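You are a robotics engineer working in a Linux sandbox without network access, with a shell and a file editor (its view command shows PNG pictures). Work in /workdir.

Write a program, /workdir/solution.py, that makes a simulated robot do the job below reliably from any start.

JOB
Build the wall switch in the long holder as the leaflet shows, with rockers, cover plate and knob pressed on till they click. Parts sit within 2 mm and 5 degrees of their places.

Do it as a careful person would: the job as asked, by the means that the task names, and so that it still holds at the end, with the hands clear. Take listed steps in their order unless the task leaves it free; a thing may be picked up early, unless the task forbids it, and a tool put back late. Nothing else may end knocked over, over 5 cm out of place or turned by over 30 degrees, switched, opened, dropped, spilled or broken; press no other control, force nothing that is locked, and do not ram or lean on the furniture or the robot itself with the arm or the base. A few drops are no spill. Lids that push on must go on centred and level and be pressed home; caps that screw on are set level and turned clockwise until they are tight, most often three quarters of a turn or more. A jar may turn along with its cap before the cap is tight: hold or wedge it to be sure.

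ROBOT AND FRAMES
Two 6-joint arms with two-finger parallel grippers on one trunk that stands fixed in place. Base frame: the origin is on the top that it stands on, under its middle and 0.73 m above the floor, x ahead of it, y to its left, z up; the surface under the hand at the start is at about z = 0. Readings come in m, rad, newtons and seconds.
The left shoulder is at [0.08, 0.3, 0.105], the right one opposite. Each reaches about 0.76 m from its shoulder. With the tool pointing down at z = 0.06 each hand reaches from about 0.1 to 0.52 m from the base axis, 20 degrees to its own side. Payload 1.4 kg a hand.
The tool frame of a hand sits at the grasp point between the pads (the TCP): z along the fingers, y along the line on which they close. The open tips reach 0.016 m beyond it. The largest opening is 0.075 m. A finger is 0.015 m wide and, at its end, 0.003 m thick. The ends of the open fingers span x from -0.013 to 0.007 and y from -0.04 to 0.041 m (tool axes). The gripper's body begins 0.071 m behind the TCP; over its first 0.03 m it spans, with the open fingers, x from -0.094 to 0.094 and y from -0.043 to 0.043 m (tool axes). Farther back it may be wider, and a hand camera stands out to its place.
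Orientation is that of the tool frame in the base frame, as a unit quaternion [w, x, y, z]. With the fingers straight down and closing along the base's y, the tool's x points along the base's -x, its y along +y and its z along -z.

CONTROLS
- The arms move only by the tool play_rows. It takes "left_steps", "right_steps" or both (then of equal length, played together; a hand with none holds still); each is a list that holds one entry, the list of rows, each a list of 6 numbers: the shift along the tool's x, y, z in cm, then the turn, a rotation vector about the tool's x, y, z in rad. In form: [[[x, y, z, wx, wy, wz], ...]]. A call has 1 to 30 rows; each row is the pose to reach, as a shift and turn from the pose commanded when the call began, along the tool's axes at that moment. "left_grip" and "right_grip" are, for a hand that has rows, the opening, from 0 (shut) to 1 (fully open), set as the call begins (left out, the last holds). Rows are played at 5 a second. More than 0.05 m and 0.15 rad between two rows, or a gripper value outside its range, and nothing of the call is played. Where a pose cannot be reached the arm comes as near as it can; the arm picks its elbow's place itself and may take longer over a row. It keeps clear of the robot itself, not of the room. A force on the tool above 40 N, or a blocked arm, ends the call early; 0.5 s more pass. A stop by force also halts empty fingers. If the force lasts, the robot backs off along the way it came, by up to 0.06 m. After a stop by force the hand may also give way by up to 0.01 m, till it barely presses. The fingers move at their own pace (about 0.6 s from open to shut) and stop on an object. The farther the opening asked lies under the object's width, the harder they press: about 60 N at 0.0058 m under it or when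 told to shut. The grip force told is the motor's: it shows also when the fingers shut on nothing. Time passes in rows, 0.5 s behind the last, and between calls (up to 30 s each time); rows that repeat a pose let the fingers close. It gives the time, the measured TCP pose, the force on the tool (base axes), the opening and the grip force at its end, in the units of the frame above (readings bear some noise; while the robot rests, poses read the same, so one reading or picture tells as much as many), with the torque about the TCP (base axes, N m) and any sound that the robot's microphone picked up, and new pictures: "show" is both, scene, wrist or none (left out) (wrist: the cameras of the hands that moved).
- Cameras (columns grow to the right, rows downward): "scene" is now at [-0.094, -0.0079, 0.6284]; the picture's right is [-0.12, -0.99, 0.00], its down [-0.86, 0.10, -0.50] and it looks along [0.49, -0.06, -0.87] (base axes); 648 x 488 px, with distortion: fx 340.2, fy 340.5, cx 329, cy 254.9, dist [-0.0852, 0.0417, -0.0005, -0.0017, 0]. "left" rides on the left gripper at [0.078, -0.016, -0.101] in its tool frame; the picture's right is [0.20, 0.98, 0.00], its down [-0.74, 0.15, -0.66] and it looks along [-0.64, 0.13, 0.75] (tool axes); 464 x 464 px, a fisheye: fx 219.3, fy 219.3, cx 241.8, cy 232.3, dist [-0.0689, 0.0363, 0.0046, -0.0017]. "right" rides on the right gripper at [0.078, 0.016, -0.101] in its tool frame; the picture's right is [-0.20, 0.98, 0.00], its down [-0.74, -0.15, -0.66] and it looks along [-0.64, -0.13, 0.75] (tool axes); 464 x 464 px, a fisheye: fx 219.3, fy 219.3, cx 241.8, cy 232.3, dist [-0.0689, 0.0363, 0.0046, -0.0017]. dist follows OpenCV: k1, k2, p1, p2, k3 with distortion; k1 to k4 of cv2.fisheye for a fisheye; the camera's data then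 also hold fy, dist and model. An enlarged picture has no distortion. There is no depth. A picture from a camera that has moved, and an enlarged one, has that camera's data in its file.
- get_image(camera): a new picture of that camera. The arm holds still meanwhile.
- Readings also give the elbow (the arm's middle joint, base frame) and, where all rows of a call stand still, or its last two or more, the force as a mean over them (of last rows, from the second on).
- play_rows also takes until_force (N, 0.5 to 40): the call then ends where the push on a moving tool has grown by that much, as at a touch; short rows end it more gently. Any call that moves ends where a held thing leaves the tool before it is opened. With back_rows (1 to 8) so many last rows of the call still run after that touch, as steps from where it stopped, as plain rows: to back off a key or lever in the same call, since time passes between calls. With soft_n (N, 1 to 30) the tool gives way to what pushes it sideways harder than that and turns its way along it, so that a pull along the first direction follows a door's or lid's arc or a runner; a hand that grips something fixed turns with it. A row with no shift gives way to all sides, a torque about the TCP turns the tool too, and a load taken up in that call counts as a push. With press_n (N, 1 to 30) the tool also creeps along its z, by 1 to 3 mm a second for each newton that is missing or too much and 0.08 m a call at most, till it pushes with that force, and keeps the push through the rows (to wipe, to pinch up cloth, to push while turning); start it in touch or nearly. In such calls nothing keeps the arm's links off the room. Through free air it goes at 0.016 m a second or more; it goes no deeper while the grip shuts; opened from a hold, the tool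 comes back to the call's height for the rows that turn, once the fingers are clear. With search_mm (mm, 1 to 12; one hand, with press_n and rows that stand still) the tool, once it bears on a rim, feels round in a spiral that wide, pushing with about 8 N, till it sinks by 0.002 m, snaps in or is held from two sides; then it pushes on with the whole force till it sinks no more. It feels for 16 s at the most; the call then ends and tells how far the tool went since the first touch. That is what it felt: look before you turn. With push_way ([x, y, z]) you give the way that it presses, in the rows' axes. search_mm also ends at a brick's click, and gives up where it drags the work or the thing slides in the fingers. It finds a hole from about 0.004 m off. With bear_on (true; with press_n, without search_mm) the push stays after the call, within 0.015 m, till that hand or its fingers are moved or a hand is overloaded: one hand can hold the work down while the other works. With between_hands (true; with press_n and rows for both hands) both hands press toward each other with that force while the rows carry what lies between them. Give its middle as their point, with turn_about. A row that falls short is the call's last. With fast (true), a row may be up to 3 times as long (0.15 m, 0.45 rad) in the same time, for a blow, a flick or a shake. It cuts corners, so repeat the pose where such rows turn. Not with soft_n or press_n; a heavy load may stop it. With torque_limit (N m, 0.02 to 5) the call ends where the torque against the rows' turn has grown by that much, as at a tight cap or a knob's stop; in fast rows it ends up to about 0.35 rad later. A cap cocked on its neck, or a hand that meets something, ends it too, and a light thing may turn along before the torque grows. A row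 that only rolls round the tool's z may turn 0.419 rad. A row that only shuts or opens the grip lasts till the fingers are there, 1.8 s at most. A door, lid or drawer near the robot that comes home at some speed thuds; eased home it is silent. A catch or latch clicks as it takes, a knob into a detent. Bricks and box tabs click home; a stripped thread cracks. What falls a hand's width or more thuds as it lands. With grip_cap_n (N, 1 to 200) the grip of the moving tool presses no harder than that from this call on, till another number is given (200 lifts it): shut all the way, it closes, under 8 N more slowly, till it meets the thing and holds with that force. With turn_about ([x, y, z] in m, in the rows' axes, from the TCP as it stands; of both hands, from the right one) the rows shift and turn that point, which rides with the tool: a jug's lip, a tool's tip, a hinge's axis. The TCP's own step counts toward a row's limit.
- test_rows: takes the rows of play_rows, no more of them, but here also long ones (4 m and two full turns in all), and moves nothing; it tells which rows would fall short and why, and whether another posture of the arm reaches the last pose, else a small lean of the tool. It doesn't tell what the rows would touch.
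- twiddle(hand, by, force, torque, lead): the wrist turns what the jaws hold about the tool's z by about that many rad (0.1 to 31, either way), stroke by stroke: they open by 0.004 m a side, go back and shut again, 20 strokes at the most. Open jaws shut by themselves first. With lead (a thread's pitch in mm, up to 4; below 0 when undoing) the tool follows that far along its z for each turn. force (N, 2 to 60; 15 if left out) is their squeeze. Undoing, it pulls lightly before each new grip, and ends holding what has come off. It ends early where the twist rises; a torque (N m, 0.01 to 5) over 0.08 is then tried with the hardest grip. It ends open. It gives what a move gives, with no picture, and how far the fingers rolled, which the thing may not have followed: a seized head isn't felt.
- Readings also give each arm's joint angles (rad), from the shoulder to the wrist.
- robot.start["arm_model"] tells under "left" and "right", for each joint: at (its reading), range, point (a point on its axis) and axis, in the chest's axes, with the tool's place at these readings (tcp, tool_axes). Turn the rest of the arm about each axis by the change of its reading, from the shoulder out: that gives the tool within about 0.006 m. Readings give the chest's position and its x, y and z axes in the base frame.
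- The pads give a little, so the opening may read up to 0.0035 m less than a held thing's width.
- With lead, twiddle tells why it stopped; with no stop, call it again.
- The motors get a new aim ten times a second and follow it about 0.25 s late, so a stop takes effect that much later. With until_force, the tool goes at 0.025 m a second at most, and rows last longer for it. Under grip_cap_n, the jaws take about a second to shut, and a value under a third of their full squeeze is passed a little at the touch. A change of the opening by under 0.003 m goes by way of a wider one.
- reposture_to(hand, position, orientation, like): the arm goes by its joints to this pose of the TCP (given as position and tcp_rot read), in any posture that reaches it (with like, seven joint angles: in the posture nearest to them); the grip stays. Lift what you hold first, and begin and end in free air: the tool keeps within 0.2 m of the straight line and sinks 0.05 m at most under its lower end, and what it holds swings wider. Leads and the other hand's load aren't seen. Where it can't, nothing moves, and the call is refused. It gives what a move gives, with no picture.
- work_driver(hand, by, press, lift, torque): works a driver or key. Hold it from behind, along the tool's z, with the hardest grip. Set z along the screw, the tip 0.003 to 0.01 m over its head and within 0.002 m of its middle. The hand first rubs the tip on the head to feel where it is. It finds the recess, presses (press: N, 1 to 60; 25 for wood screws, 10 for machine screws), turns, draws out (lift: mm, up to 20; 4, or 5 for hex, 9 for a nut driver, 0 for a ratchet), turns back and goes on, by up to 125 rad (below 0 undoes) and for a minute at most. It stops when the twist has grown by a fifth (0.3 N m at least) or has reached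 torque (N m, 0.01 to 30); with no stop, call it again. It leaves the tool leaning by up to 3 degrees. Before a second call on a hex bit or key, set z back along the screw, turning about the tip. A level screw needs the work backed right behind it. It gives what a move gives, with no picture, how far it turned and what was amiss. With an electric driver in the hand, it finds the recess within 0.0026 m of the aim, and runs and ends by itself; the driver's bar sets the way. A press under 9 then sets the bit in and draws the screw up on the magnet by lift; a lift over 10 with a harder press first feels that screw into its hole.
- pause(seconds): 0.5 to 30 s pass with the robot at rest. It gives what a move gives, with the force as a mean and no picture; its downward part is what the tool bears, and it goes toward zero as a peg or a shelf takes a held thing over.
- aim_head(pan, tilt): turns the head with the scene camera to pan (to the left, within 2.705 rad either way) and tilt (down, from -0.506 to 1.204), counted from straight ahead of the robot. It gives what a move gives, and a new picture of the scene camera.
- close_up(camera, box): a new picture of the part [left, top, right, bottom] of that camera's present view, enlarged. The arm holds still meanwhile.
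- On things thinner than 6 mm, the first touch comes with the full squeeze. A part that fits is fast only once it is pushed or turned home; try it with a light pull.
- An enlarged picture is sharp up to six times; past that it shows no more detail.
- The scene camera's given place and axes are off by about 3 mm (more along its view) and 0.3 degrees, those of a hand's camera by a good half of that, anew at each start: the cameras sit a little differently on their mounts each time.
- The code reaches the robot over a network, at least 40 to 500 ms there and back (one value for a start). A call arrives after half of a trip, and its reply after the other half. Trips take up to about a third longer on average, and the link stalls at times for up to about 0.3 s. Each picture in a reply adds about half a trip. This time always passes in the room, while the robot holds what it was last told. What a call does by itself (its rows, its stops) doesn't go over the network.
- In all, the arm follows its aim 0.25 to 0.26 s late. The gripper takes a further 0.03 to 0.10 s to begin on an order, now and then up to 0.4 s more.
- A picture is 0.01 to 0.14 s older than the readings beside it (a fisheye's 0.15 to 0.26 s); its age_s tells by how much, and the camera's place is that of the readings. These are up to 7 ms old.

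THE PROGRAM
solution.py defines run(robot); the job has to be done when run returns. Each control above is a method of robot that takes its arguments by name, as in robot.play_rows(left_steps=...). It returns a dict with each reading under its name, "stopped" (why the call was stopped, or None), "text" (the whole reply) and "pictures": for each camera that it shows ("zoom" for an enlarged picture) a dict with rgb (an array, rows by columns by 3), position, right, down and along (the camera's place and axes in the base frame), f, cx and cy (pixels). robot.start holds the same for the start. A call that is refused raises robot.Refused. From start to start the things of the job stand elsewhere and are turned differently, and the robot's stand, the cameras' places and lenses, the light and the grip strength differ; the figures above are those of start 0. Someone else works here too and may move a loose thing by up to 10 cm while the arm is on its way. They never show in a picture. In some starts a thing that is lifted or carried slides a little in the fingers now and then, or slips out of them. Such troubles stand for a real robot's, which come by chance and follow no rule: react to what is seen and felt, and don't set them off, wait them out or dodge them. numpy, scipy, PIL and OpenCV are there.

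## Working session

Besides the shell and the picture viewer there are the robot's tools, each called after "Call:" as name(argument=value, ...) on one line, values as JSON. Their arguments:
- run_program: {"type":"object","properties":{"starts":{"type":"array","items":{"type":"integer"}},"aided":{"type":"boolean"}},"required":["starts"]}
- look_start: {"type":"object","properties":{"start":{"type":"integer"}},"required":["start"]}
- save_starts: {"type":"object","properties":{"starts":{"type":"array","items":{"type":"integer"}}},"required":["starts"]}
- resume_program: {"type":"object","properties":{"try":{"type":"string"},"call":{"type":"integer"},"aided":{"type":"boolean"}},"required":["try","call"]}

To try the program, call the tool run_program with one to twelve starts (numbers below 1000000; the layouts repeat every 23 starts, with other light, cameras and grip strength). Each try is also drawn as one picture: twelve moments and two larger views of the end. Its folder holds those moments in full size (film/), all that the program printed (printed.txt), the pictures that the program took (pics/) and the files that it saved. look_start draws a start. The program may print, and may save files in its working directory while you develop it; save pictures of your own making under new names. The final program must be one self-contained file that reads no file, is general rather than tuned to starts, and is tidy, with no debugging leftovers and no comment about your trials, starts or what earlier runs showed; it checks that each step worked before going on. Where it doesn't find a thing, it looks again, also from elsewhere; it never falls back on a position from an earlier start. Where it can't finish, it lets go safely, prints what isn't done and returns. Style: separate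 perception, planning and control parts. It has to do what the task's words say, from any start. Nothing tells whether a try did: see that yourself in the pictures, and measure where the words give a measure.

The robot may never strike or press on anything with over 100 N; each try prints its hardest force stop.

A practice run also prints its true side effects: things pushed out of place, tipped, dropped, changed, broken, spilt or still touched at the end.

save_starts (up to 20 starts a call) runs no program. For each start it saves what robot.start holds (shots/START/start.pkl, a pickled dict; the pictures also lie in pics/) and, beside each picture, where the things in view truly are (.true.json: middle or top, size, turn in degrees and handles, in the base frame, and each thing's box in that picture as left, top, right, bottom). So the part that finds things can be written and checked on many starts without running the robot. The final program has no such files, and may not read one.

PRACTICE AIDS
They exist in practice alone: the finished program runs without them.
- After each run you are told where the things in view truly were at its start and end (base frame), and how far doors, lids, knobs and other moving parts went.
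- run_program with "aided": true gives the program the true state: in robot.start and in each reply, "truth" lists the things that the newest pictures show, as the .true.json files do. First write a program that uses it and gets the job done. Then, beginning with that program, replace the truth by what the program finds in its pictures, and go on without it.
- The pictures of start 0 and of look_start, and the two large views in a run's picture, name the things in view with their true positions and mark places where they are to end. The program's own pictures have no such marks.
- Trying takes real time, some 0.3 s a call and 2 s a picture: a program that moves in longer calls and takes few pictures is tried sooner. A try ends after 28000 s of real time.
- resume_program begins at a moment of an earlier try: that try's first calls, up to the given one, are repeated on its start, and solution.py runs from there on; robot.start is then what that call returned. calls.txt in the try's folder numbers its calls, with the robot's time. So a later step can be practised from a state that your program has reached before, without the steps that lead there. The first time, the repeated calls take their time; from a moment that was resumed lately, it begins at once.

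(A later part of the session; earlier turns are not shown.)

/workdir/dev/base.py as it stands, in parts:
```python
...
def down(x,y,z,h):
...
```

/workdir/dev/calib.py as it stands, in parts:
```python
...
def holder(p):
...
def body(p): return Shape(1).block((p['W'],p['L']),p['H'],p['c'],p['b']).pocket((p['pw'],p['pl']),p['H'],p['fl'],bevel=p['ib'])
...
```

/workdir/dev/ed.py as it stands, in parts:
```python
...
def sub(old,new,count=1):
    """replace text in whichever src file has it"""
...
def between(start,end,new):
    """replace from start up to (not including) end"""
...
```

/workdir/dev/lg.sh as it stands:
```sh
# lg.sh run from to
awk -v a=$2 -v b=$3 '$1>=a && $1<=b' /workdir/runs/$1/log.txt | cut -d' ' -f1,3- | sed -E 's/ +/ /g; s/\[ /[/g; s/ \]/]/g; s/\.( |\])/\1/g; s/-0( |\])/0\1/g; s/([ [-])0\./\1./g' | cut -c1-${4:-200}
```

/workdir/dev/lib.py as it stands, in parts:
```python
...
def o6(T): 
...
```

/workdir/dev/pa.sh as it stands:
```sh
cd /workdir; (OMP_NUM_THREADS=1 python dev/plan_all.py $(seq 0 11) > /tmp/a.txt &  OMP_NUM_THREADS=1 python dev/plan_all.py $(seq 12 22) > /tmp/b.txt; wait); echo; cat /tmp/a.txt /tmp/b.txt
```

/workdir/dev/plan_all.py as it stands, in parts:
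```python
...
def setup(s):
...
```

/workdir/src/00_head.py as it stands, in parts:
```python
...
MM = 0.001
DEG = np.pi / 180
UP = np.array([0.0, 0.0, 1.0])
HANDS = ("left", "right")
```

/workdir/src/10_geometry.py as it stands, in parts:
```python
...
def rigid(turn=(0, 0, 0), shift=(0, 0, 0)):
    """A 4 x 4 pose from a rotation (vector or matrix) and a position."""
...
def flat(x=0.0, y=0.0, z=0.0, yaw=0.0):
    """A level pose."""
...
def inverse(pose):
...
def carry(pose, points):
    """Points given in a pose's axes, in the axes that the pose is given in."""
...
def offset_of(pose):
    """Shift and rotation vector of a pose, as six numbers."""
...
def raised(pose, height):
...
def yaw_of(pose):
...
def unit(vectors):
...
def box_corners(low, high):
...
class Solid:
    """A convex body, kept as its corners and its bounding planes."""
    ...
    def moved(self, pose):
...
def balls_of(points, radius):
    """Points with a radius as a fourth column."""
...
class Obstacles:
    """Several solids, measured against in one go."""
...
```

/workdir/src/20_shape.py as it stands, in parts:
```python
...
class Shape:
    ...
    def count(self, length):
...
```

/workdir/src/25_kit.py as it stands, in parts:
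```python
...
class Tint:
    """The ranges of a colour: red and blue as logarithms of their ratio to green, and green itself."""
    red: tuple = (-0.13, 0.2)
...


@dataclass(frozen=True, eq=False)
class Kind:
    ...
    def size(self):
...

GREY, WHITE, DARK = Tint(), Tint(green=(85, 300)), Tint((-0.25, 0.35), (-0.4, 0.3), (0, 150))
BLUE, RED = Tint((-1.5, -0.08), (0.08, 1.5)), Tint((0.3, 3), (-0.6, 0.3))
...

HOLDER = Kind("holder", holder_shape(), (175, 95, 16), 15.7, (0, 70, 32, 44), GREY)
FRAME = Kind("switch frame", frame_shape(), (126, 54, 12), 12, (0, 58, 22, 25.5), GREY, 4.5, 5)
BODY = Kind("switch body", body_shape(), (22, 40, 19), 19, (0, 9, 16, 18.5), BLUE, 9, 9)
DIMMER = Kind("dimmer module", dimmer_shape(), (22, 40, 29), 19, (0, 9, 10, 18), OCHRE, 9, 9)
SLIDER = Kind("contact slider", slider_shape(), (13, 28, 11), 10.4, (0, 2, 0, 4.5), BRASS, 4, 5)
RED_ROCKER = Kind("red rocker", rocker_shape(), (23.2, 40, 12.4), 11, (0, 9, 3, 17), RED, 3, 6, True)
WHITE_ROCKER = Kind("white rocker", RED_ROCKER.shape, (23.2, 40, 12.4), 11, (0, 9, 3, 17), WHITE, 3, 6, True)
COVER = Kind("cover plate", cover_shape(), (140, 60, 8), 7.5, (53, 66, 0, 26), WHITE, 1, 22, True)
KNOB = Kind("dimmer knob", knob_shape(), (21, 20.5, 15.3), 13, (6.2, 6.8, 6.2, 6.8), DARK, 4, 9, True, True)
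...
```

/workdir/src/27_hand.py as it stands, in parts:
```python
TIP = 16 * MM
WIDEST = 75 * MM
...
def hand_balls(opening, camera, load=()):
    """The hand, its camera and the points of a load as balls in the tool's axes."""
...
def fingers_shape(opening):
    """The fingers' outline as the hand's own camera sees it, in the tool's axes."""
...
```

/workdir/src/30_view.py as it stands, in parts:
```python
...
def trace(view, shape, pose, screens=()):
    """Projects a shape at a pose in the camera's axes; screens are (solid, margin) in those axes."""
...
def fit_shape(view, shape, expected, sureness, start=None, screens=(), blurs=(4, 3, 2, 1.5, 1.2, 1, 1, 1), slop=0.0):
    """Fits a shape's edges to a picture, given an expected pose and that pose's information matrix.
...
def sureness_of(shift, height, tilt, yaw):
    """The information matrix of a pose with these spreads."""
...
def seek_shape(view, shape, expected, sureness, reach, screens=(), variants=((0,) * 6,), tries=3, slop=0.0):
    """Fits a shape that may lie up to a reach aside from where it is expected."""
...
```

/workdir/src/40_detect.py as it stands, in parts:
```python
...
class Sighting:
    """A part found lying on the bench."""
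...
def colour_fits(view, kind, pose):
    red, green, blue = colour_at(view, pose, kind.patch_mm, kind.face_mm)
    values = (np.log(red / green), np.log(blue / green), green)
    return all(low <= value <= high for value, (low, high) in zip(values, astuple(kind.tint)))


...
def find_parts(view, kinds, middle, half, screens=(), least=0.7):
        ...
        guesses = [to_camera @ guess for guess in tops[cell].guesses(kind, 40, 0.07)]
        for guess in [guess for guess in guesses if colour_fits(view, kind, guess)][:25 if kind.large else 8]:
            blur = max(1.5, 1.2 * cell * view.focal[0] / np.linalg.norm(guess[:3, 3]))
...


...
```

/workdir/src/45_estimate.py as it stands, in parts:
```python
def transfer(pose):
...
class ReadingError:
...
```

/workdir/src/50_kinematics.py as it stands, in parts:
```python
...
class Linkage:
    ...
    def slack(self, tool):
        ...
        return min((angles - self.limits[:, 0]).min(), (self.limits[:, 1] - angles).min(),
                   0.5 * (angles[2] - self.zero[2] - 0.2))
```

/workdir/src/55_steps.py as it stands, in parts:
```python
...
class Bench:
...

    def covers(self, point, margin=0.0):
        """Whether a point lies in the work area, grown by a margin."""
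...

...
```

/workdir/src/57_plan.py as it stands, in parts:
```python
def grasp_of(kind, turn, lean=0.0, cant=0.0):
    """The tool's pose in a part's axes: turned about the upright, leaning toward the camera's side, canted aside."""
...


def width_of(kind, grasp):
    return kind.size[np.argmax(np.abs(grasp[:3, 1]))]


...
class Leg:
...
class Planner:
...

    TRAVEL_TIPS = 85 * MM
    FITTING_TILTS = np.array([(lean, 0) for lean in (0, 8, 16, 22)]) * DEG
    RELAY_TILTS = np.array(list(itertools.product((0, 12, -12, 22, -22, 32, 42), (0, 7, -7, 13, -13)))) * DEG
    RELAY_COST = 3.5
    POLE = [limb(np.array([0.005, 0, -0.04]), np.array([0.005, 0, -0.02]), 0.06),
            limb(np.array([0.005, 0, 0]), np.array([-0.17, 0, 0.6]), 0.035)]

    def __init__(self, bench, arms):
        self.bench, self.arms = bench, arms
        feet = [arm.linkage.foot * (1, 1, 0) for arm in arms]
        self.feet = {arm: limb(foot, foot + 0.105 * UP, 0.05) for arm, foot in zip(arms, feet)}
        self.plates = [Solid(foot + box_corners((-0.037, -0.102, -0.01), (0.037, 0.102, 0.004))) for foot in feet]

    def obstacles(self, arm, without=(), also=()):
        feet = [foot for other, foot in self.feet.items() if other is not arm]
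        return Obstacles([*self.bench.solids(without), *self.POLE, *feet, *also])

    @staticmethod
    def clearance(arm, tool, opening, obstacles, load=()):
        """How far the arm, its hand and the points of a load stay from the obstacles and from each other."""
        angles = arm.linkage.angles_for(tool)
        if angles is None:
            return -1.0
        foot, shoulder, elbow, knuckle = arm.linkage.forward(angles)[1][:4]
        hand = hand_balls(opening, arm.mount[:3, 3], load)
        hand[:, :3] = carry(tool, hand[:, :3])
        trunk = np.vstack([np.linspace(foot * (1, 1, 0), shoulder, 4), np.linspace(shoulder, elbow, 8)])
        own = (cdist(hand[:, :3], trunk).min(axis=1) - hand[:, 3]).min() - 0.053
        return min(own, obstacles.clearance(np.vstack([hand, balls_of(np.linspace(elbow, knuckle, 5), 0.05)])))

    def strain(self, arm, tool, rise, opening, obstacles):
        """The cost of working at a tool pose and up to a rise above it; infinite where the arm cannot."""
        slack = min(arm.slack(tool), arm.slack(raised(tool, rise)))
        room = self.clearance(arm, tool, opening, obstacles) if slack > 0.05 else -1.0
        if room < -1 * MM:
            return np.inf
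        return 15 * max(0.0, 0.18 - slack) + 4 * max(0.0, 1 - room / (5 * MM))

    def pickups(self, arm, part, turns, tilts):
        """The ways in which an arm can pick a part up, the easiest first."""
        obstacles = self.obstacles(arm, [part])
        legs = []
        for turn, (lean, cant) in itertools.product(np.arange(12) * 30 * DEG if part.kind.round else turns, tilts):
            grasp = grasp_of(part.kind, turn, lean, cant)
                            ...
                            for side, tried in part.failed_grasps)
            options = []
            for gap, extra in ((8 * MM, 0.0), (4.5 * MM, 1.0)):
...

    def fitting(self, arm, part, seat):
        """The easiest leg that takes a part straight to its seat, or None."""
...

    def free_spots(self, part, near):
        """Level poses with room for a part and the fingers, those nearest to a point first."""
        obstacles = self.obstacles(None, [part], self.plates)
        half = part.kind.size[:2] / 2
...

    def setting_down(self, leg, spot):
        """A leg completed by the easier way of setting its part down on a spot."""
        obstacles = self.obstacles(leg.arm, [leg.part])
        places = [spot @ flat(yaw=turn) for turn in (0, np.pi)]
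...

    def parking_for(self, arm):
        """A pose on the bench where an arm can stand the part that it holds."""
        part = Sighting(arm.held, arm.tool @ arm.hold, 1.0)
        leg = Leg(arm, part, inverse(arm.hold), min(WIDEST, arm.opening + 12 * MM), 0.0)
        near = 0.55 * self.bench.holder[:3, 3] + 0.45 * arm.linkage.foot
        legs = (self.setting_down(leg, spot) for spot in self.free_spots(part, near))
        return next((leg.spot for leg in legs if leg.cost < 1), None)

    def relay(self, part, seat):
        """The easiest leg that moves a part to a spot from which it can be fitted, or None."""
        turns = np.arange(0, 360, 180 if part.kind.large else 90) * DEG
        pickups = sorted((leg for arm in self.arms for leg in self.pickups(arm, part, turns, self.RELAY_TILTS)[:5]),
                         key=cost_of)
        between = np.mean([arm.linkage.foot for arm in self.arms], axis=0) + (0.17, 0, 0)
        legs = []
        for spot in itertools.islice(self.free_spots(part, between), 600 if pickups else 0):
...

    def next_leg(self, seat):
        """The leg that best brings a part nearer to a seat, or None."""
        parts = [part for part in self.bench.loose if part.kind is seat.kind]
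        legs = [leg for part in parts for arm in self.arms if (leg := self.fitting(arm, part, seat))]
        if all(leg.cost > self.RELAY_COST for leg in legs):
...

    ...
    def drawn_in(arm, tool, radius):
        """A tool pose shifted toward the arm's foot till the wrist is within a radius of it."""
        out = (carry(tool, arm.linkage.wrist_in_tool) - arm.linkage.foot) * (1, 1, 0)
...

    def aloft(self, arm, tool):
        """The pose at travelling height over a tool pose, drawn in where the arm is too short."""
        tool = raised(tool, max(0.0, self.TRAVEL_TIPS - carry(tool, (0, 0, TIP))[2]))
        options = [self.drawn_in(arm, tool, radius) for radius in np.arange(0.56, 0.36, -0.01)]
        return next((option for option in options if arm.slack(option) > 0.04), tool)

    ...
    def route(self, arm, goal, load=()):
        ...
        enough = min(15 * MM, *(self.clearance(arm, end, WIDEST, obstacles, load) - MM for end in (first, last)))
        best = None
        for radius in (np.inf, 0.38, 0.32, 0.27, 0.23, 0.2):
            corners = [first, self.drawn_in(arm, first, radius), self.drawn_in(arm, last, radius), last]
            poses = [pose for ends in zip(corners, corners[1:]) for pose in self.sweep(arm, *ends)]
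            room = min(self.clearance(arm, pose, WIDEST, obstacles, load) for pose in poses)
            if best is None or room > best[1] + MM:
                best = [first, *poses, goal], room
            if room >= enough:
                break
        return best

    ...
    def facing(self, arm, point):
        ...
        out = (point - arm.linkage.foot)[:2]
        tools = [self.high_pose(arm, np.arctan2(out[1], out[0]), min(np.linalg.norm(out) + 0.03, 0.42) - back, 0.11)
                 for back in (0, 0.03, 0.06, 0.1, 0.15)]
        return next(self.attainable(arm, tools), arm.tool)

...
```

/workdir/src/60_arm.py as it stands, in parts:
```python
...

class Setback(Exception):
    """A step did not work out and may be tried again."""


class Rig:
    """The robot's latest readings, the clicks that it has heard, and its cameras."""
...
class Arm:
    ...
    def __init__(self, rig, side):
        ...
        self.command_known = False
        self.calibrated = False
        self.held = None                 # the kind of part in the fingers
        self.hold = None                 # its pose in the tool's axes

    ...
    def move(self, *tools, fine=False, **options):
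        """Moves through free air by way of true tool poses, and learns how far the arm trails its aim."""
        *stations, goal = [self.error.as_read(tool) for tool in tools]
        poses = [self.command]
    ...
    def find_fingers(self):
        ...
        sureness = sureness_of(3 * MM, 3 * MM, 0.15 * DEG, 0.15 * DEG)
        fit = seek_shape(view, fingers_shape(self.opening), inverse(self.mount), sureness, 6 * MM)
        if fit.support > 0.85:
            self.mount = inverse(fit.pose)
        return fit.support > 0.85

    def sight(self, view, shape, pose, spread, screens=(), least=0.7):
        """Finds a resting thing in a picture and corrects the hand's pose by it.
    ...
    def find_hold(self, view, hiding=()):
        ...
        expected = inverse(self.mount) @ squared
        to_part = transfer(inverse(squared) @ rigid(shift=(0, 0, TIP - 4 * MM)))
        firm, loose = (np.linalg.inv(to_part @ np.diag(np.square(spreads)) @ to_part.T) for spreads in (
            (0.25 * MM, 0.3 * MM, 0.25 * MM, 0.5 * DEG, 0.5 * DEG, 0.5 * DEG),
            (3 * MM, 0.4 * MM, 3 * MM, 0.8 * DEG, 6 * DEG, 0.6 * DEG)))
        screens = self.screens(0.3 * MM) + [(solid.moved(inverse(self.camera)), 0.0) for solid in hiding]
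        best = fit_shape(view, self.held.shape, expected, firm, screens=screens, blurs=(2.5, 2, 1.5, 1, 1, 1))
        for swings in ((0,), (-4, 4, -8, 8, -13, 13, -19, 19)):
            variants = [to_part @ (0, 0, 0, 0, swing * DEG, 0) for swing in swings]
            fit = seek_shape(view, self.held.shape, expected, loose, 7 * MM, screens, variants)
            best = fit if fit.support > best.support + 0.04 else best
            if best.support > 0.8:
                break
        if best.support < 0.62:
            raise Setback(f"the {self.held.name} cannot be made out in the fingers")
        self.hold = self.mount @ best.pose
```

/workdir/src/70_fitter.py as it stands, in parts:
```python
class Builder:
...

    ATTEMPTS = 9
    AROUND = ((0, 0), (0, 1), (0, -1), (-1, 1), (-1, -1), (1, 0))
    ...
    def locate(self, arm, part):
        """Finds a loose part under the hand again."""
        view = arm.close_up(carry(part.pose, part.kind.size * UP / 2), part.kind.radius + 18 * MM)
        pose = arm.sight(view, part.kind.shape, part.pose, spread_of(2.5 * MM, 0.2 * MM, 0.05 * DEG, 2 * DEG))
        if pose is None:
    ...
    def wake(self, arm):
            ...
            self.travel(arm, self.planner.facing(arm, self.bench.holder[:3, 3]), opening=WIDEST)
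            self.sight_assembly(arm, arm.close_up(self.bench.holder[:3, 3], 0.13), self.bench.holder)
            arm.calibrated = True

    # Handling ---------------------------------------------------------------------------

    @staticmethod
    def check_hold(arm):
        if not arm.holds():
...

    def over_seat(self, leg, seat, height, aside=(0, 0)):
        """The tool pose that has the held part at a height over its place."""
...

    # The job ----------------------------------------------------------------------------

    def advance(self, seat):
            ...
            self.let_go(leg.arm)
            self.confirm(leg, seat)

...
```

```bash
cd /workdir && cat > /tmp/e.py <<'E'
import sys; sys.path.insert(0,'dev')
from ed import *
# colours and grips
between('    """The ranges of a colour:','@dataclass(frozen=True, eq=False)','''    """The ranges of a colour: the logarithms of red over green and of red over blue, and green itself."""
    red: tuple = (-0.15, 0.22)
    warmth: tuple = (-0.3, 0.5)
    green: tuple = (0, 300)


''')
sub("np.log(blue / green), green)","np.log(red / blue), green)")
between('GREY, WHITE, DARK =','HOLDER = Kind','''GREY, WHITE, DARK = Tint(), Tint(warmth=(-0.18, 0.5), green=(85, 300)), Tint((-0.25, 0.35), (-0.5, 0.7), (0, 150))
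BLUE, RED = Tint((-1.5, 0.08), (-3, -0.05)), Tint((0.25, 3), (0.1, 3))
OCHRE, BRASS = Tint((-0.06, 0.45), (0.1, 1.4)), Tint((-0.08, 0.7), (-0.05, 3))

''')
sub("GREY, 4.5, 5)","GREY, 6, 5)"); sub("BLUE, 9, 9)","BLUE, 11, 9)"); sub("OCHRE, 9, 9)","OCHRE, 11, 9)"); sub("BRASS, 4, 5)","BRASS, 5.5, 5)"); sub("WHITE, 1, 22, True)","WHITE, 1.5, 19.5, True)")
sub("[:25 if kind.large else 8]","[:25 if kind.large else 10]")
# kinematics
sub('''                   0.5 * (angles[2] - self.zero[2] - 0.2))''','''                   0.5 * (angles[2] - self.zero[2] - 0.2))

    def eased(self, tool):
        """A tool pose, leant in or out as little as keeps the joints off their ends."""
        axis = np.cross(UP, unit((tool[:3, 3] - self.foot) * (1, 1, 0)))
        leant = (rigid(rigid(axis * lean * DEG)[:3, :3] @ tool[:3, :3], tool[:3, 3])
                 for lean in sorted(range(-45, 46), key=abs))
        return next((pose for pose in leant if self.slack(pose) > 0.005), tool)''')
# planner
between('def grasp_of(','def width_of','''def grasp_of(kind, turn, lean=0.0, cant=0.0, along=0.0):
    """The tool's pose in a part's axes: turned, leaning toward the camera's side, canted aside, shifted along it."""
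    tips = kind.tips_mm * MM + 5 * MM * abs(np.sin(lean))
    tilt = rigid((cant, 0, 0)) @ rigid((0, -lean, 0))
    return downward(along, 0, tips, turn) @ tilt @ rigid(shift=(1.5 * MM, 0, -TIP))


''')
between('    FITTING_TILTS =','    def pickups(','''    FITTING_TILTS = np.array([(lean, 0) for lean in (0, 8, 16, 22)]) * DEG
    RELAY_TILTS = np.array(list(itertools.product((0, 12, -12, 22, -22, 32, -32, 42), (0, 7, -7, 13, -13)))) * DEG
    RELAY_COST = 3.5
    POLE = [limb(np.array([0.005, 0, -0.04]), np.array([0.005, 0, -0.02]), 0.06),
            limb(np.array([0.005, 0, 0]), np.array([-0.17, 0, 0.6]), 0.03),
            Solid(box_corners((-0.036, -0.036, 0), (0.036, 0.036, 0.115)))]
    FLOOR = Solid(box_corners((-2, -2, -1), (2, 2, -6 * MM)))

    def __init__(self, bench, arms):
        self.bench, self.arms = bench, arms
        feet = [arm.linkage.foot * (1, 1, 0) for arm in arms]
        self.feet = {arm: limb(foot, foot + 0.105 * UP, 0.05) for arm, foot in zip(arms, feet)}
        self.stand = [*self.POLE, *(Solid(foot + box_corners((-0.037, -0.104, -0.01), (0.037, 0.104, 0.071)))
                                    for foot in feet)]
        self.body = Obstacles(self.stand)

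    def obstacles(self, arm, without=(), also=()):
        feet = [foot for other, foot in self.feet.items() if other is not arm]
        return Obstacles([*self.bench.solids(without), *feet, *also])

    def gaps(self, arm, tool, opening, obstacles, load=()):
        """How far the arm, its hand and the points of a load stay from the robot itself, and from the obstacles."""
        angles = arm.linkage.angles_for(tool)
        if angles is None:
            return -1.0, -1.0
        foot, shoulder, elbow, knuckle = arm.linkage.forward(angles)[1][:4]
        hand = hand_balls(opening, arm.mount[:3, 3], load)
        hand[:, :3] = carry(tool, hand[:, :3])
        balls = np.vstack([hand, balls_of(np.linspace(elbow, knuckle, 5), 0.05)])
        trunk = np.vstack([np.linspace(foot * (1, 1, 0), shoulder, 4), np.linspace(shoulder, elbow, 8)])
        own = (cdist(hand[:, :3], trunk).min(axis=1) - hand[:, 3]).min() - 0.046
        return min(own, self.body.clearance(balls)), obstacles.clearance(balls)

    def clearance(self, arm, tool, opening, obstacles, load=()):
        own, room = self.gaps(arm, tool, opening, obstacles, load)
        return min(own - 5 * MM, room)

    def strain(self, arm, tool, rise, opening, obstacles):
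        """The cost of working at a tool pose and up to a rise above it; infinite where the arm cannot."""
        slack = min(arm.slack(tool), arm.slack(raised(tool, rise))) if arm.linkage.slack(tool) > -0.1 else -1.0
        own, room = self.gaps(arm, tool, opening, obstacles) if slack > 0.05 else (-1.0, -1.0)
        if min(own, room) < -1 * MM:
            return np.inf
        return 15 * max(0.0, 0.18 - slack) + 4 * max(0.0, 1 - room / (5 * MM), 1 - own / (18 * MM))

''')
sub('''    def pickups(self, arm, part, turns, tilts):''','''    def pickups(self, arm, part, turns, tilts, shifts=(0,)):''')
between('''        for turn, (lean, cant) in itertools.product(np.arange(12)''','''            options = []''','''        turns = np.arange(12) * 30 * DEG if part.kind.round else turns
        for turn, (lean, cant), along in itertools.product(turns, tilts, shifts):
            grasp = grasp_of(part.kind, turn, lean, cant, along)
            cost = abs(lean) / (20 * DEG) + (lean / (18 * DEG)) ** 2 + abs(cant) / (5 * DEG) + abs(along) / (20 * MM)
            cost += 4 * sum(side == arm.side and np.allclose(grasp, tried, atol=likeness)
                            for side, tried in part.failed_grasps for likeness in (0.01, 0.25))
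''')
between('''        pickups = sorted((leg for arm in self.arms for leg in self.pickups(arm, part, turns''','''        between = np''','''        shifts = (0, -0.04, 0.04) if part.kind.large else (0,)
        pickups = [leg for arm in self.arms for leg in self.pickups(arm, part, turns, self.RELAY_TILTS, shifts)[:5]]
''')
sub("self.obstacles(None, [part], self.plates)","self.obstacles(None, [part], self.stand)")
sub("obstacles = self.obstacles(leg.arm, [leg.part])","obstacles = self.obstacles(leg.arm, [leg.part], [self.FLOOR])")
between('    def fitting(self','    def free_spots','''    def seat_strain(self, leg, seat, grasp):
        """The cost of working at a seat with a grasp given in the seat's axes."""
        obstacles = self.obstacles(leg.arm, [leg.part, *self.bench.filled])
        return self.strain(leg.arm, seat.place @ grasp, (seat.kind.entry_mm + 32) * MM, leg.opening, obstacles)

    def fitting(self, arm, part, seat):
        """The easiest leg that takes a part straight to its seat, or None."""
        legs = []
        for leg, heading in itertools.product(self.pickups(arm, part, (0, np.pi), self.FITTING_TILTS), (0, np.pi)):
            turn = flat(yaw=heading - yaw_of(leg.grasp))
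            legs.append(replace(leg, turn=turn, cost=leg.cost + self.seat_strain(leg, seat, turn @ leg.grasp)))
        return min((leg for leg in legs if leg.cost < np.inf), key=cost_of, default=None)

''')
between('    def parking_for','    def relay(','''    def parking_for(self, arm):
        """Where an arm can put down the part that it holds: level if the hand can lean so far, else on one edge."""
        part = Sighting(arm.held, arm.tool @ arm.hold, 1.0)
        near = 0.55 * self.bench.holder[:3, 3] + 0.45 * arm.linkage.foot
        spots = list(itertools.islice(self.free_spots(part, near), 400))
        for grasp in (inverse(arm.hold), grasp_of(arm.held, yaw_of(inverse(arm.hold)))):
            leg = Leg(arm, part, grasp, min(WIDEST, arm.opening + 12 * MM), 0.0)
            leg = min((self.setting_down(replace(leg, cost=rank / 200), spot) for rank, spot in enumerate(spots)),
                      key=cost_of)
            if leg.cost < np.inf:
                place = leg.spot @ grasp @ arm.hold
                return raised(place, -carry(place, part.kind.corners)[:, 2].min())
        raise Setback(f"there is no room to put the {part.kind.name} down")

''')
sub('''        parts = [part for part in self.bench.loose if part.kind is seat.kind]
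''','''        parts = self.bench.stock(seat.kind)
''')
sub('''    def covers(self''','''    def stock(self, kind):
        """The loose parts of a kind; where more were sighted than the kit has left, the clearest."""
        parts = sorted((part for part in self.loose if part.kind is kind), key=lambda part: -part.support)
        return parts[:[seat.kind for seat in self.empty].count(kind)]

    def covers(self''')
between('''        """A tool pose shifted toward the arm's foot till''','    def aloft','''        """A tool pose shifted till the wrist is within a radius of the arm's foot, yet has room to roll."""
        out = (carry(tool, arm.linkage.wrist_in_tool) - arm.linkage.foot) * (1, 1, 0)
        return rigid(shift=unit(out) * np.clip(np.linalg.norm(out), min(radius, 0.25), radius) - out) @ tool

''')
sub('''        options = [self.drawn_in(arm, tool, radius) for radius in np.arange(0.56, 0.36, -0.01)]
        return next((option for option in options if arm.slack(option) > 0.04), tool)''','''        options = [tool, *(self.drawn_in(arm, tool, radius) for radius in np.arange(0.56, 0.36, -0.01))]
        return next((option for option in options if arm.slack(option) > 0.04), arm.linkage.eased(tool))''')
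sub("for radius in (np.inf, 0.38, 0.32, 0.27, 0.23, 0.2):","for radius in (np.inf, 0.38, 0.32, 0.27, 0.24, 0.22):")
sub('''            room = min(self.clearance(arm, pose, WIDEST, obstacles, load) for pose in poses)
            if best is None or room > best[1] + MM:
                best = [first, *poses, goal], room
            if room >= enough:
                break
        return best''','''            rooms = np.array([self.clearance(arm, pose, WIDEST, obstacles, load) for pose in poses])
            routes.append((np.square(np.minimum(rooms - 15 * MM, 0)).sum(), [first, *poses, goal], rooms.min()))
            if rooms.min() >= enough:
                break
        return min(routes, key=lambda route: route[0])[1:]''')
sub("        best = None\n","        routes = []\n")
between('''        tools = [self.high_pose(arm, np.arctan2(out[1], out[0]), min(''','''        return next(self.attainable(arm, tools), arm.tool)''','''        bearing, radius = np.arctan2(out[1], out[0]), min(np.linalg.norm(out) + 0.03, 0.42)
        tools = [self.high_pose(arm, bearing + aside * DEG, radius - back, 0.11)
                 for aside in (0, -12, 12, -24, 24) for back in (0, 0.03, 0.06, 0.1, 0.15)]
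''')
sub('''class Setback(Exception):
    """A step did not work out and may be tried again."""


''','')
sub('''HANDS = ("left", "right")''','''HANDS = ("left", "right")


class Setback(Exception):
    """A step did not work out and may be tried again."""''')
E
python /tmp/e.py; cat > /tmp/g.py <<'E'
__name__='x'
exec(open('/workdir/dev/plan_all.py').read())
for s in range(23):
    b=setup(s); out=[]
    for arm in b.arms:
        for rest in (1,):
            p=b.planner.rest_pose(arm); q=arm.linkage.angles_for(p)
            R=b.rig.readings=dict(b.rig.readings); R[arm.side+'_position']=p[:3,3]; R[arm.side+'_tcp_rot']=np.roll(Rotation.from_matrix(p[:3,:3]).as_quat(),1); R[arm.side+'_joint angles']=np.insert(q,2,0)
    for arm in b.arms:
        f=b.planner.facing(arm,b.bench.holder[:3,3])
        out.append(f"{arm.side[0]} rest {(arm.tool[:2,3]*1000).round()} face {'NONE' if np.allclose(f,arm.tool) else ((f-b.bench.holder)[:2,3]*1000).round()} room {b.planner.route(arm,f)[1]*1000:.0f}")
    print(s,*out)
E
python /tmp/g.py | sed -E 's/ +/ /g; s/\.//g'; bash dev/lg.sh 014_start28 27 42 150 | grep -v find;  bash dev/lg.sh 014_start28 120 128 150 | head
```

```text
0 l rest [ 95 497] face [-6 7] room 17 r rest [ 95 -497] face [-3 -4] room 15
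27 HEAD SCAN 11 ['plate 428,464 .92', 'body 332,-98 .99', 'red 371,-194 .97', 'body 228,5 .97', 'module 434,-144 .97', 'whi 444,35 .95', 'body 137,165
29 wake left err [-.8 2.8 -.4 .6 .6 -1.5] [.95]
42 SEARCHED 13 missing []
42 == 1 switch frame
42 LEG left frame 220,461 .98 turn 180 lean 0 open 70 cost .0 .1s
122 CONFIRM switch body None [.92, .99] [-.4 .2 -.1 -.3 .4 .2] 
122 == 5 dimmer module
122 LEG right module 434,-144 .97 turn 90 lean 0 open 38 cost 3.5 RELAY [220 0 180] 1.9s
122 rest left [.09 .5 .15]
124 !! SETBACK in wake : the right camera does not look that way []
124 LEG right module 434,-144 .97 turn 90 lean 0 open 38 cost 3.5 RELAY [220 0 180] 1.9s
125 !! SETBACK in wake : the right camera does not look that way []
125 LEG right module 434,-144 .97 turn 90 lean 0 open 38 cost 3.5 RELAY [220 0 180] 2.1s
126 !! SETBACK in wake : the right camera does not look that way []
126 LEG right module 434,-144 .97 turn 90 lean 0 open 38 cost 3.5 RELAY [220 0 180] 2.0sTraceback (most recent call last):
  File "/tmp/g.py", line 4, in <module>
    b=setup(s); out=[]
  File "<string>", line 7, in setup
TypeError: 'dict' object is not callable
```

```bash
cd /workdir && cat >> dev/plan_all.py <<'E'
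def put(b,arm,p):
    q=arm.linkage.angles_for(p); r=b.rig.readings=dict(b.rig.readings)
    r[arm.side+'_position']=p[:3,3]; r[arm.side+'_tcp_rot']=np.roll(Rotation.from_matrix(p[:3,:3]).as_quat(),1); r[arm.side+'_joint angles']=np.insert(q,2,0)
E
cat > /tmp/g.py <<'E'
__name__='x'
exec(open('/workdir/dev/plan_all.py').read())
for s in range(23):
    b=setup(s); out=[]
    for arm in b.arms: put(b,arm,Planner.drawn_in(arm, raised(arm.tool, max(0.0, 0.15 - arm.tool[2, 3])), 0.26))
    for arm in b.arms: put(b,arm,b.planner.rest_pose(arm))
    for arm in b.arms:
        f=b.planner.facing(arm,b.bench.holder[:3,3])
        out.append(f"{arm.side[0]} rest {(arm.tool[:2,3]*1000).round()} face {'NONE' if np.allclose(f,arm.tool) else ((f-b.bench.holder)[:2,3]*1000).round()} room {b.planner.route(arm,f)[1]*1000:.0f}")
    print(s,*out)
E
python /tmp/g.py | sed -E 's/ +/ /g; s/\.//g'
```

```text
0 l rest [ 95 497] face [-6 7] room 17 r rest [ 95 -497] face [-3 -4] room 15
1 l rest [ 95 497] face [ 23 -19] room 43 r rest [ 95 -497] face [-41 -63] room 11
2 l rest [260 300] face [-52 93] room 20 r rest [ 95 -497] face [25 17] room 44
3 l rest [ 95 497] face [-3 4] room 16 r rest [ 95 -497] face [0 0] room 15
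4 l rest [ 95 497] face [ 22 -21] room 43 r rest [ 95 -497] face [-27 -36] room 15
5 l rest [ 95 497] face [ 28 -12] room 45 r rest [ 95 -497] face NONE room 24
6 l rest [ 95 497] face [ 23 -19] room 43 r rest [ 95 -497] face [-40 -65] room 10
7 l rest [ 95 497] face [-2 3] room 20 r rest [ 95 -497] face [-3 -4] room 15
8 l rest [248 368] face [-52 81] room 44 r rest [ 95 -497] face [24 18] room 44
9 l rest [ 95 497] face [ 26 -16] room 45 r rest [ 95 -497] face NONE room 24
10 l rest [248 368] face [-49 77] room 45 r rest [ 95 -497] face [24 18] room 46
11 l rest [248 368] face [-48 76] room 44 r rest [ 95 -497] face [24 18] room 45
12 l rest [160 127] face [-26 68] room 43 r rest [ 95 -497] face [21 21] room 44
13 l rest [ 95 497] face [ 23 -19] room 43 r rest [ 95 -497] face [-41 -66] room 10
14 l rest [ 95 497] face [-3 4] room 18 r rest [ 95 -497] face [-0 -0] room 15
15 l rest [ 95 497] face [ 28 -12] room 45 r rest [ 95 -497] face NONE room 24
16 l rest [ 95 497] face [ 27 -12] room 45 r rest [ 95 -497] face NONE room 24
17 l rest [ 95 497] face [ 26 -16] room 43 r rest [ 95 -497] face NONE room 24
18 l rest [ 95 497] face [-2 2] room 19 r rest [ 95 -497] face [-1 -2] room 15
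19 l rest [ 95 497] face [ 28 -11] room 43 r rest [ 95 -497] face NONE room 24
20 l rest [ 95 497] face [ 23 -19] room 43 r rest [ 95 -497] face [-44 -68] room 9
21 l rest [248 368] face [-45 70] room 44 r rest [ 95 -497] face [24 19] room 42
22 l rest [ 95 497] face [ 26 -15] room 43 r rest [ 95 -497] face NONE room 24
```

```bash
cd /workdir && cat > /tmp/h.py <<'E'
__name__='x'
exec(open('/workdir/dev/plan_all.py').read())
b=setup(5); P=b.planner
for arm in b.arms: put(b,arm,Planner.drawn_in(arm, raised(arm.tool, max(0.0, 0.15 - arm.tool[2, 3])), 0.26))
for arm in b.arms: put(b,arm,b.planner.rest_pose(arm))
print(o6(b.bench.holder),o6(b.bench.leaflet))
out=(b.bench.holder[:3,3]-arm.linkage.foot)[:2]; be=np.arctan2(out[1],out[0])
for r in (.42,.36,.27):
    t=P.high_pose(arm,be,r,.11); poses,room=P.route(arm,t)
    print(r,arm.slack(t),P.gaps(arm,t,WIDEST,P.obstacles(arm)),room)
S=b.bench.solids()
for p in poses[::2]:
    g=[P.gaps(arm,p,WIDEST,Obstacles([s]))[1] for s in S]
    print((p[:3,3]*1000).round(),np.round(P.gaps(arm,p,WIDEST,P.obstacles(arm)),3),np.argmin(g))
E
python /tmp/h.py
```

```text
[315.52 190.52   0.    -0.    -0.   -90.35] [524.7  239.49   0.    -0.    -0.   -91.99]
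0.42 -0.10637178757371979 (np.float64(0.05554373441358877), np.float64(0.075)) 0.002000004003984937
0.36 0.1391013984428724 (np.float64(0.09465943039571585), np.float64(0.075)) 0.0020000040003893965
0.27 0.2663958397355537 (np.float64(0.07861448170737027), np.float64(0.075)) 0.0020000039924193413
[  95. -497.  150.] [0.05 0.02] 3
[ 122. -500.  148.] [0.05 0.02] 3
[ 172. -485.  144.] [0.05 0.02] 3
[ 219. -456.  140.] [0.06 0.01] 3
[ 258. -415.  136.] [0.06 0.01] 3
[ 287. -365.  132.] [0.06 0.01] 3
[ 302. -307.  128.] [0.07 0.  ] 3
[ 302. -246.  124.] [0.07 0.04] 3
[ 287. -185.  120.] [0.07 0.09] 9
[ 257. -129.  116.] [0.07 0.08] 11
[212. -80. 112.] [0.08 0.08] 11
[185. -61. 110.] [0.08 0.07] 11
```

```bash
cd /workdir && cat > /tmp/e.py <<'E'
import sys; sys.path.insert(0,'dev')
from ed import *
between('        for radius in (np.inf, 0.38, 0.32','            poses = [pose for ends','''        for radius, height in self.DETOURS:
            inner = [self.drawn_in(arm, raised(end, max(0.0, height - end[2, 3])), radius) for end in (first, last)]
            corners = [first, *inner, last]
''')
sub('''    TRAVEL_TIPS = 85 * MM
''','''    TRAVEL_TIPS = 85 * MM
    DETOURS = ((np.inf, 0), (0.38, 0), (0.32, 0), (0.27, 0), (0.27, 0.15), (0.24, 0), (0.22, 0), (0.22, 0.15))
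''')
# arm
sub('''        self.calibrated = False
''','''        self.calibrated = False
        self.fingers_support = 0.7       # how clearly the fingers were seen when the mount was measured
''')
between('''        fit = seek_shape(view, fingers_shape(self.opening)''','    def sight(','''        fit = seek_shape(view, fingers_shape(self.opening), inverse(self.mount), sureness, 6 * MM)
        if fit.support > self.fingers_support:
            self.mount, self.fingers_support = inverse(fit.pose), fit.support

''')
sub('''        *stations, goal = [self.error.as_read(tool) for tool in tools]''','''        *stations, goal = [self.linkage.eased(self.error.as_read(tool)) for tool in tools]''')
between('''        firm, loose = (np.linalg.inv(to_part''','''        if best.support < 0.62''','''        firm, loose = (np.linalg.inv(to_part @ np.diag(np.square(spreads)) @ to_part.T) for spreads in (
            (0.2 * MM, 0.3 * MM, 0.3 * MM, 0.5 * DEG, 0.7 * DEG, 0.5 * DEG),
            (1.2 * MM, 0.4 * MM, 2.5 * MM, 0.8 * DEG, 6 * DEG, 0.6 * DEG)))
        screens = self.screens(0.3 * MM) + [(solid.moved(inverse(self.camera)), 0.0) for solid in hiding]
        slop = 0.3 * MM
        best = fit_shape(view, self.held.shape, expected, firm, None, screens, (2.5, 2, 1.5, 1, 1, 1), slop)
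        for swings, reach, lead in (((0,), 4 * MM, 0.04), (range(-20, 21, 4), 8 * MM, 0.1),
                                    (range(-46, 47, 4), 12 * MM, 0.15)):
            variants = [offset_of(pivot @ rigid((0, swing * DEG, 0)) @ inverse(pivot)) for swing in swings]
            fit = seek_shape(view, self.held.shape, expected, loose, reach, screens, variants, slop=slop)
            best = fit if fit.support > best.support + lead else best
            if best.support > 0.8:
                break
''')
sub('''        to_part = transfer(inverse(squared) @ rigid(shift=(0, 0, TIP - 4 * MM)))
''','''        pivot = inverse(squared) @ rigid(shift=(0, 0, TIP - 4 * MM))
        to_part = transfer(pivot)
''')
sub('''        self.hold = self.mount @ best.pose''','''        self.hold = self.mount @ best.pose

    def lower_hold(self, drop):
        """Takes in that the held part is so much lower than it looked, and so farther along the line of sight."""
        ray = (self.hold - self.mount)[:3, 3]
        self.hold = rigid(shift=-ray * drop / (self.tool[2, :3] @ ray)) @ self.hold''')
# builder
sub("ATTEMPTS = 9","ATTEMPTS = 14")
sub('''        view = arm.close_up(carry(part.pose, part.kind.size * UP / 2), part.kind.radius + 18 * MM)
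''','''        doubt = np.sqrt(np.trace(arm.error.spread_at(inverse(part.pose) @ arm.tool)[:2, :2]))
        view = arm.close_up(carry(part.pose, part.kind.size * UP / 2), part.kind.radius + 16 * MM + 2 * doubt)
''')
between('''            self.sight_assembly(arm, arm.close_up(self.bench.holder''','''    # Handling''','''            arm.calibrated = True
            if arm.fingers_support < 0.88:
                arm.find_fingers()
            self.sight_assembly(arm, arm.close_up(self.bench.holder[:3, 3], 0.13), self.bench.holder)

''')
between('''    def over_seat(self''','''    # The job --''','''    def bring(self, arm, pose):
        """Carries the held part high over a pose, and sees how it sits in the fingers before it comes down."""
        self.travel(arm, self.planner.aloft(arm, pose @ inverse(arm.hold)))
        self.check_hold(arm)
        with suppress(Setback):
            arm.find_hold(arm.close_up((arm.tool @ arm.hold)[:3, 3], max(52 * MM, arm.held.radius + 25 * MM)))

    def over_seat(self, leg, seat, height, aside=(0, 0)):
        """The tool pose that has the held part at a height over its place."""
        grasp = leg.turn @ inverse(leg.arm.hold)
        slid = np.abs(offset_of(leg.grasp @ leg.arm.hold))
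        if slid[2] > 4.5 * MM or slid[4] > 12 * DEG or leg.arm.slack(raised(seat.place @ grasp, height)) < 0:
            raise Setback(f"the {seat.kind.name} has shifted too far in the fingers")
        return seat.place @ flat(*aside, height) @ grasp

    def line_up(self, leg, seat, aside):
        """Brings the held part to rest just above what guides it."""
        height = (seat.kind.entry_mm + 3) * MM
        turn = min(1.5 * DEG, 0.45 * MM / seat.kind.radius)
        for patience in (1, 1.2, 1.5, 1.8, 2.2, 2.6, 3.5):
            leg.arm.move(self.over_seat(leg, seat, height, aside), fine=True)
            miss = self.watch(leg, seat) - (*aside, height, 0, 0, 0)
            if (np.abs(miss) < patience * np.array([0.6 * MM, 0.6 * MM, 2 * MM, DEG, DEG, turn])).all():
                return
        raise Setback(f"the {seat.kind.name} could not be lined up")

    def push_home(self, leg, seat, clicks):
        """Lowers the lined-up part, and presses harder only once it is nearly home; whether it went in."""
        arm, kind = leg.arm, seat.kind
        for force, seconds, near in ((4, 1.6 + kind.entry_mm / 9, 1.8 * MM), (10, 1.6, 3 * MM), (20, 2, 3.4 * MM)):
            arm.press(force, seconds)
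            if kind.clicks and self.rig.clicks > clicks:
                return True
            miss = self.watch(leg, seat)
            height = miss[2] + np.abs(miss[3:5]) @ kind.size[1::-1] / 2
            if not kind.clicks and height < near:
                return True
            if height > min(kind.entry_mm - 1, 7) * MM:
                over_rim = miss[2] - kind.entry_mm * MM
                if not kind.clicks and not kind.large and 0.8 * MM < over_rim < 4 * MM:
                    arm.lower_hold(0.7 * over_rim)
                return False
        return kind.clicks and height < 0.8 * MM

    def insert(self, leg, seat):
        """Takes the held part to its seat and fits it."""
        arm, hover, clicks = leg.arm, (seat.kind.entry_mm + 22) * MM, self.rig.clicks
        self.bring(arm, raised(seat.place, hover) @ leg.turn)
        arm.move(self.over_seat(leg, seat, hover), fine=True)
        for aside in np.array([(0, 0), (0, 0), (-0.8, 0), (0.8, 0), (0, 0.7), (0, -0.7)]) * MM:
            self.watch(leg, seat, refine=True)
            self.line_up(leg, seat, aside)
            if self.push_home(leg, seat, clicks):
                return
            arm.lift(12 * MM + (raised(seat.place, seat.kind.entry_mm * MM) - arm.tool @ arm.hold)[2, 3])
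        raise Setback(f"the {seat.kind.name} did not go in")

    @staticmethod
    def let_go(arm):
        arm.held = arm.hold = None
        arm.grip(min(WIDEST, arm.opening + 12 * MM))
        arm.lift(30 * MM)

    def inspect(self, arm, seat):
        """How far from its place a hand's camera shows a seat's part, as six numbers; None if it shows none there."""
        view = arm.close_up(seat.place[:3, 3], max(60 * MM, seat.kind.radius + 20 * MM))
        self.sight_assembly(arm, view, seat.place, seat.kind.solids(seat.place))
        screens = arm.screens() + [(solid.moved(inverse(view.pose)), 0.0) for solid in self.bench.assembly]
        fit = seek_shape(view, seat.kind.shape, inverse(view.pose) @ seat.place,
                         sureness_of(0.5 * MM, 3 * MM, 3 * DEG, 1.5 * DEG), 6 * MM, screens, slop=0.3 * MM)
        return offset_of(inverse(seat.place) @ view.pose @ fit.pose) if fit.support > 0.6 else None

    def confirm(self, arm, seat):
        """Checks, with the hand clear, that a part sits in its place; one that has clicked in is held there."""
        for _ in range(2):
            with suppress(Setback):
                miss = self.inspect(arm, seat)
                if miss is not None and np.abs(miss[:3]).max() < 1.6 * MM and np.abs(miss[3:]).max() < 4 * DEG:
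                    seat.pose = seat.place @ flat(*np.clip(miss[:2], -0.4 * MM, 0.4 * MM))
                    return
            arm.lift(15 * MM)
        if not seat.kind.clicks:
            raise Setback(f"the {seat.kind.name} does not sit in its place")
        seat.pose = seat.place

    def set_down(self, arm, place):
        """Stands the held part on the bench."""
        kind = arm.held
        self.bring(arm, place)
        arm.move(raised(place, 20 * MM) @ inverse(arm.hold))
        arm.move(raised(place, 6 * MM) @ inverse(arm.hold))
        arm.press(4, 2.4)
        pose = arm.tool @ arm.hold
        self.bench.note([Sighting(kind, flat(*pose[:2, 3], 0, yaw_of(pose)), 1.0)])
        self.let_go(arm)

    def recover(self):
        """After a setback: stands a part that is still held on the bench, or looks for one that has slipped out."""
        for arm in self.arms:
            if arm.holds():
                arm.lift(20 * MM)
                self.set_down(arm, self.planner.parking_for(arm))
            elif kind := arm.held:
                self.let_go(arm)
                self.look_around(arm, kind)

''')
sub("self.confirm(leg, seat)","self.confirm(leg.arm, seat)")
E
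python /tmp/e.py; python /tmp/g.py | sed -E 's/ +/ /g; s/\.//g' | awk '/NONE/ || NR==6 || NR==21'; bash dev/pa.sh | cut -c1-330
```

```text
5 l rest [ 95 497] face [ 28 -12] room 45 r rest [ 95 -497] face [ -75 -145] room 24
20 l rest [ 95 497] face [ 23 -19] room 43 r rest [ 95 -497] face [-44 -68] room 24

0 2s r h body@148,-259 t177 ln-12 o56 c7.1 RELAY[220.   0. 180.] | r rocker@211,-345 t180 ln-0 o56 c2.7
1 4s l  frame@176,229 t180 ln-0 o70 c5.5 RELAY[140. -60. -60.] | r rocker@198,-199 t90 ln-0 o39 c3.5 RELAY[220.   0. 180.]
2 4s r module@544,-181 t180 ln-0 o56 c4.9 RELAY[260.  20.   0.] | r slider@169,-280 t180 ln-0 o44 c7.2 RELAY[260.  20.  30.] | r rocker@614,-282 t90 ln32 o39 c8.3 RELAY[280.  20.  60.]
3 1s 
4 3s l h body@36,-170 t180 ln8 o56 c5.2
5 4s r module@432,-145 t180 ln22 o56 c3.1 | l slider@153,270 t-90 ln-22 o29 c6.4 RELAY[220.   0.  90.] | r rocker@369,-195 t0 ln-0 o56 c3.5 RELAY[220.   0. 180.]
6 1s l  frame@214,241 t0 ln-0 o70 c2.8
7 7s r r knob@85,7 t-30 ln8 o37 c4.8
8 1s r  frame@109,-72 t0 ln-0 o70 c1.8
9 1s l h body@171,-173 t180 ln16 o56 c2.4 | l slider@393,-82 t180 ln22 o44 c2.6 | r slider@432,-246 t180 ln22 o44 c2.6 | l  plate@168,176 t0 ln-0 o75 c1.9
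10 3s r module@72,-441 t0 ln-22 o56 c7.3 RELAY[220.   0.   0.] | r slider@105,-163 t0 ln-0 o44 c1.9 | r rocker@550,-419 t-0 ln16 o56 c1.8 | l  plate@231,187 t180 ln16 o75 c2.8
11 1s r h body@97,-71 t-0 ln22 o56 c3.4
12 6s r  frame@9,-191 t0 ln-0 o70 c9.2 RELAY[120. 140. 180.] | r h body@605,-208 t85 ln21 o38 c10.7 RELAY[300. -40. 120.] | r module@144,-254 t90 ln-22 o38 c6.4 RELAY[300. -60.  60.] | l slider@128,-72 t-0 ln16 o44 c2.3
13 1s r rocker@319,-270 t180 ln22 o56 c2.6
14 1s 
15 2s l  frame@187,405 t180 ln-12 o70 c4.5 RELAY[140.  40. -60.] | r module@452,-105 t180 ln22 o56 c3.3
16 11s r h body@380,-181 t0 ln-0 o56 c3.5 RELAY[220.   0. 180.] | l h body@98,-34 t-0 ln8 o56 c4.3 | r h body@142,220 t-89 ln-12 o38 c6.6 RELAY[220.   0.  60.] | l rocker@270,-186 t-0 ln22 o56 c3.1
17 1s l h body@302,-154 t180 ln22 o56 c2.6 | r h body@432,-152 t180 ln22 o56 c2.6 | r slider@409,-207 t180 ln22 o44 c2.6
18 3s r h body@207,-315 t180 ln-0 o56 c2.2 | r slider@113,-36 t90 ln-0 o29 c3.5 RELAY[220.   0. 180.]
19 6s r h body@567,-103 t3 ln22 o56 c8.1 RELAY[220.   0. 180.] | r module@111,39 t-90 ln-0 o38 c3.8 RELAY[220.   0.   0.] | l slider@104,-13 t-0 ln8 o44 c2.6 | r slider@327,-177 t0 ln-0 o44 c3.5 RELAY[220.   0. 180.]
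20 2s r rocker@149,-211 t179 ln-12 o56 c5.9 RELAY[240. -40.  90.] | r rocker@118,-9 t180 ln16 o56 c2.2
21 2s NONE contact slider | r rocker@160,-217 t-90 ln-0 o39 c3.9 RELAY[220.   0.   0.]
22 3s r h body@527,-75 t-93 ln12 o38 c7.7 RELAY[240. -20. -30.] | r rocker@292,-201 t0 ln-0 o56 c3.5 RELAY[240.   0. 180.]
```

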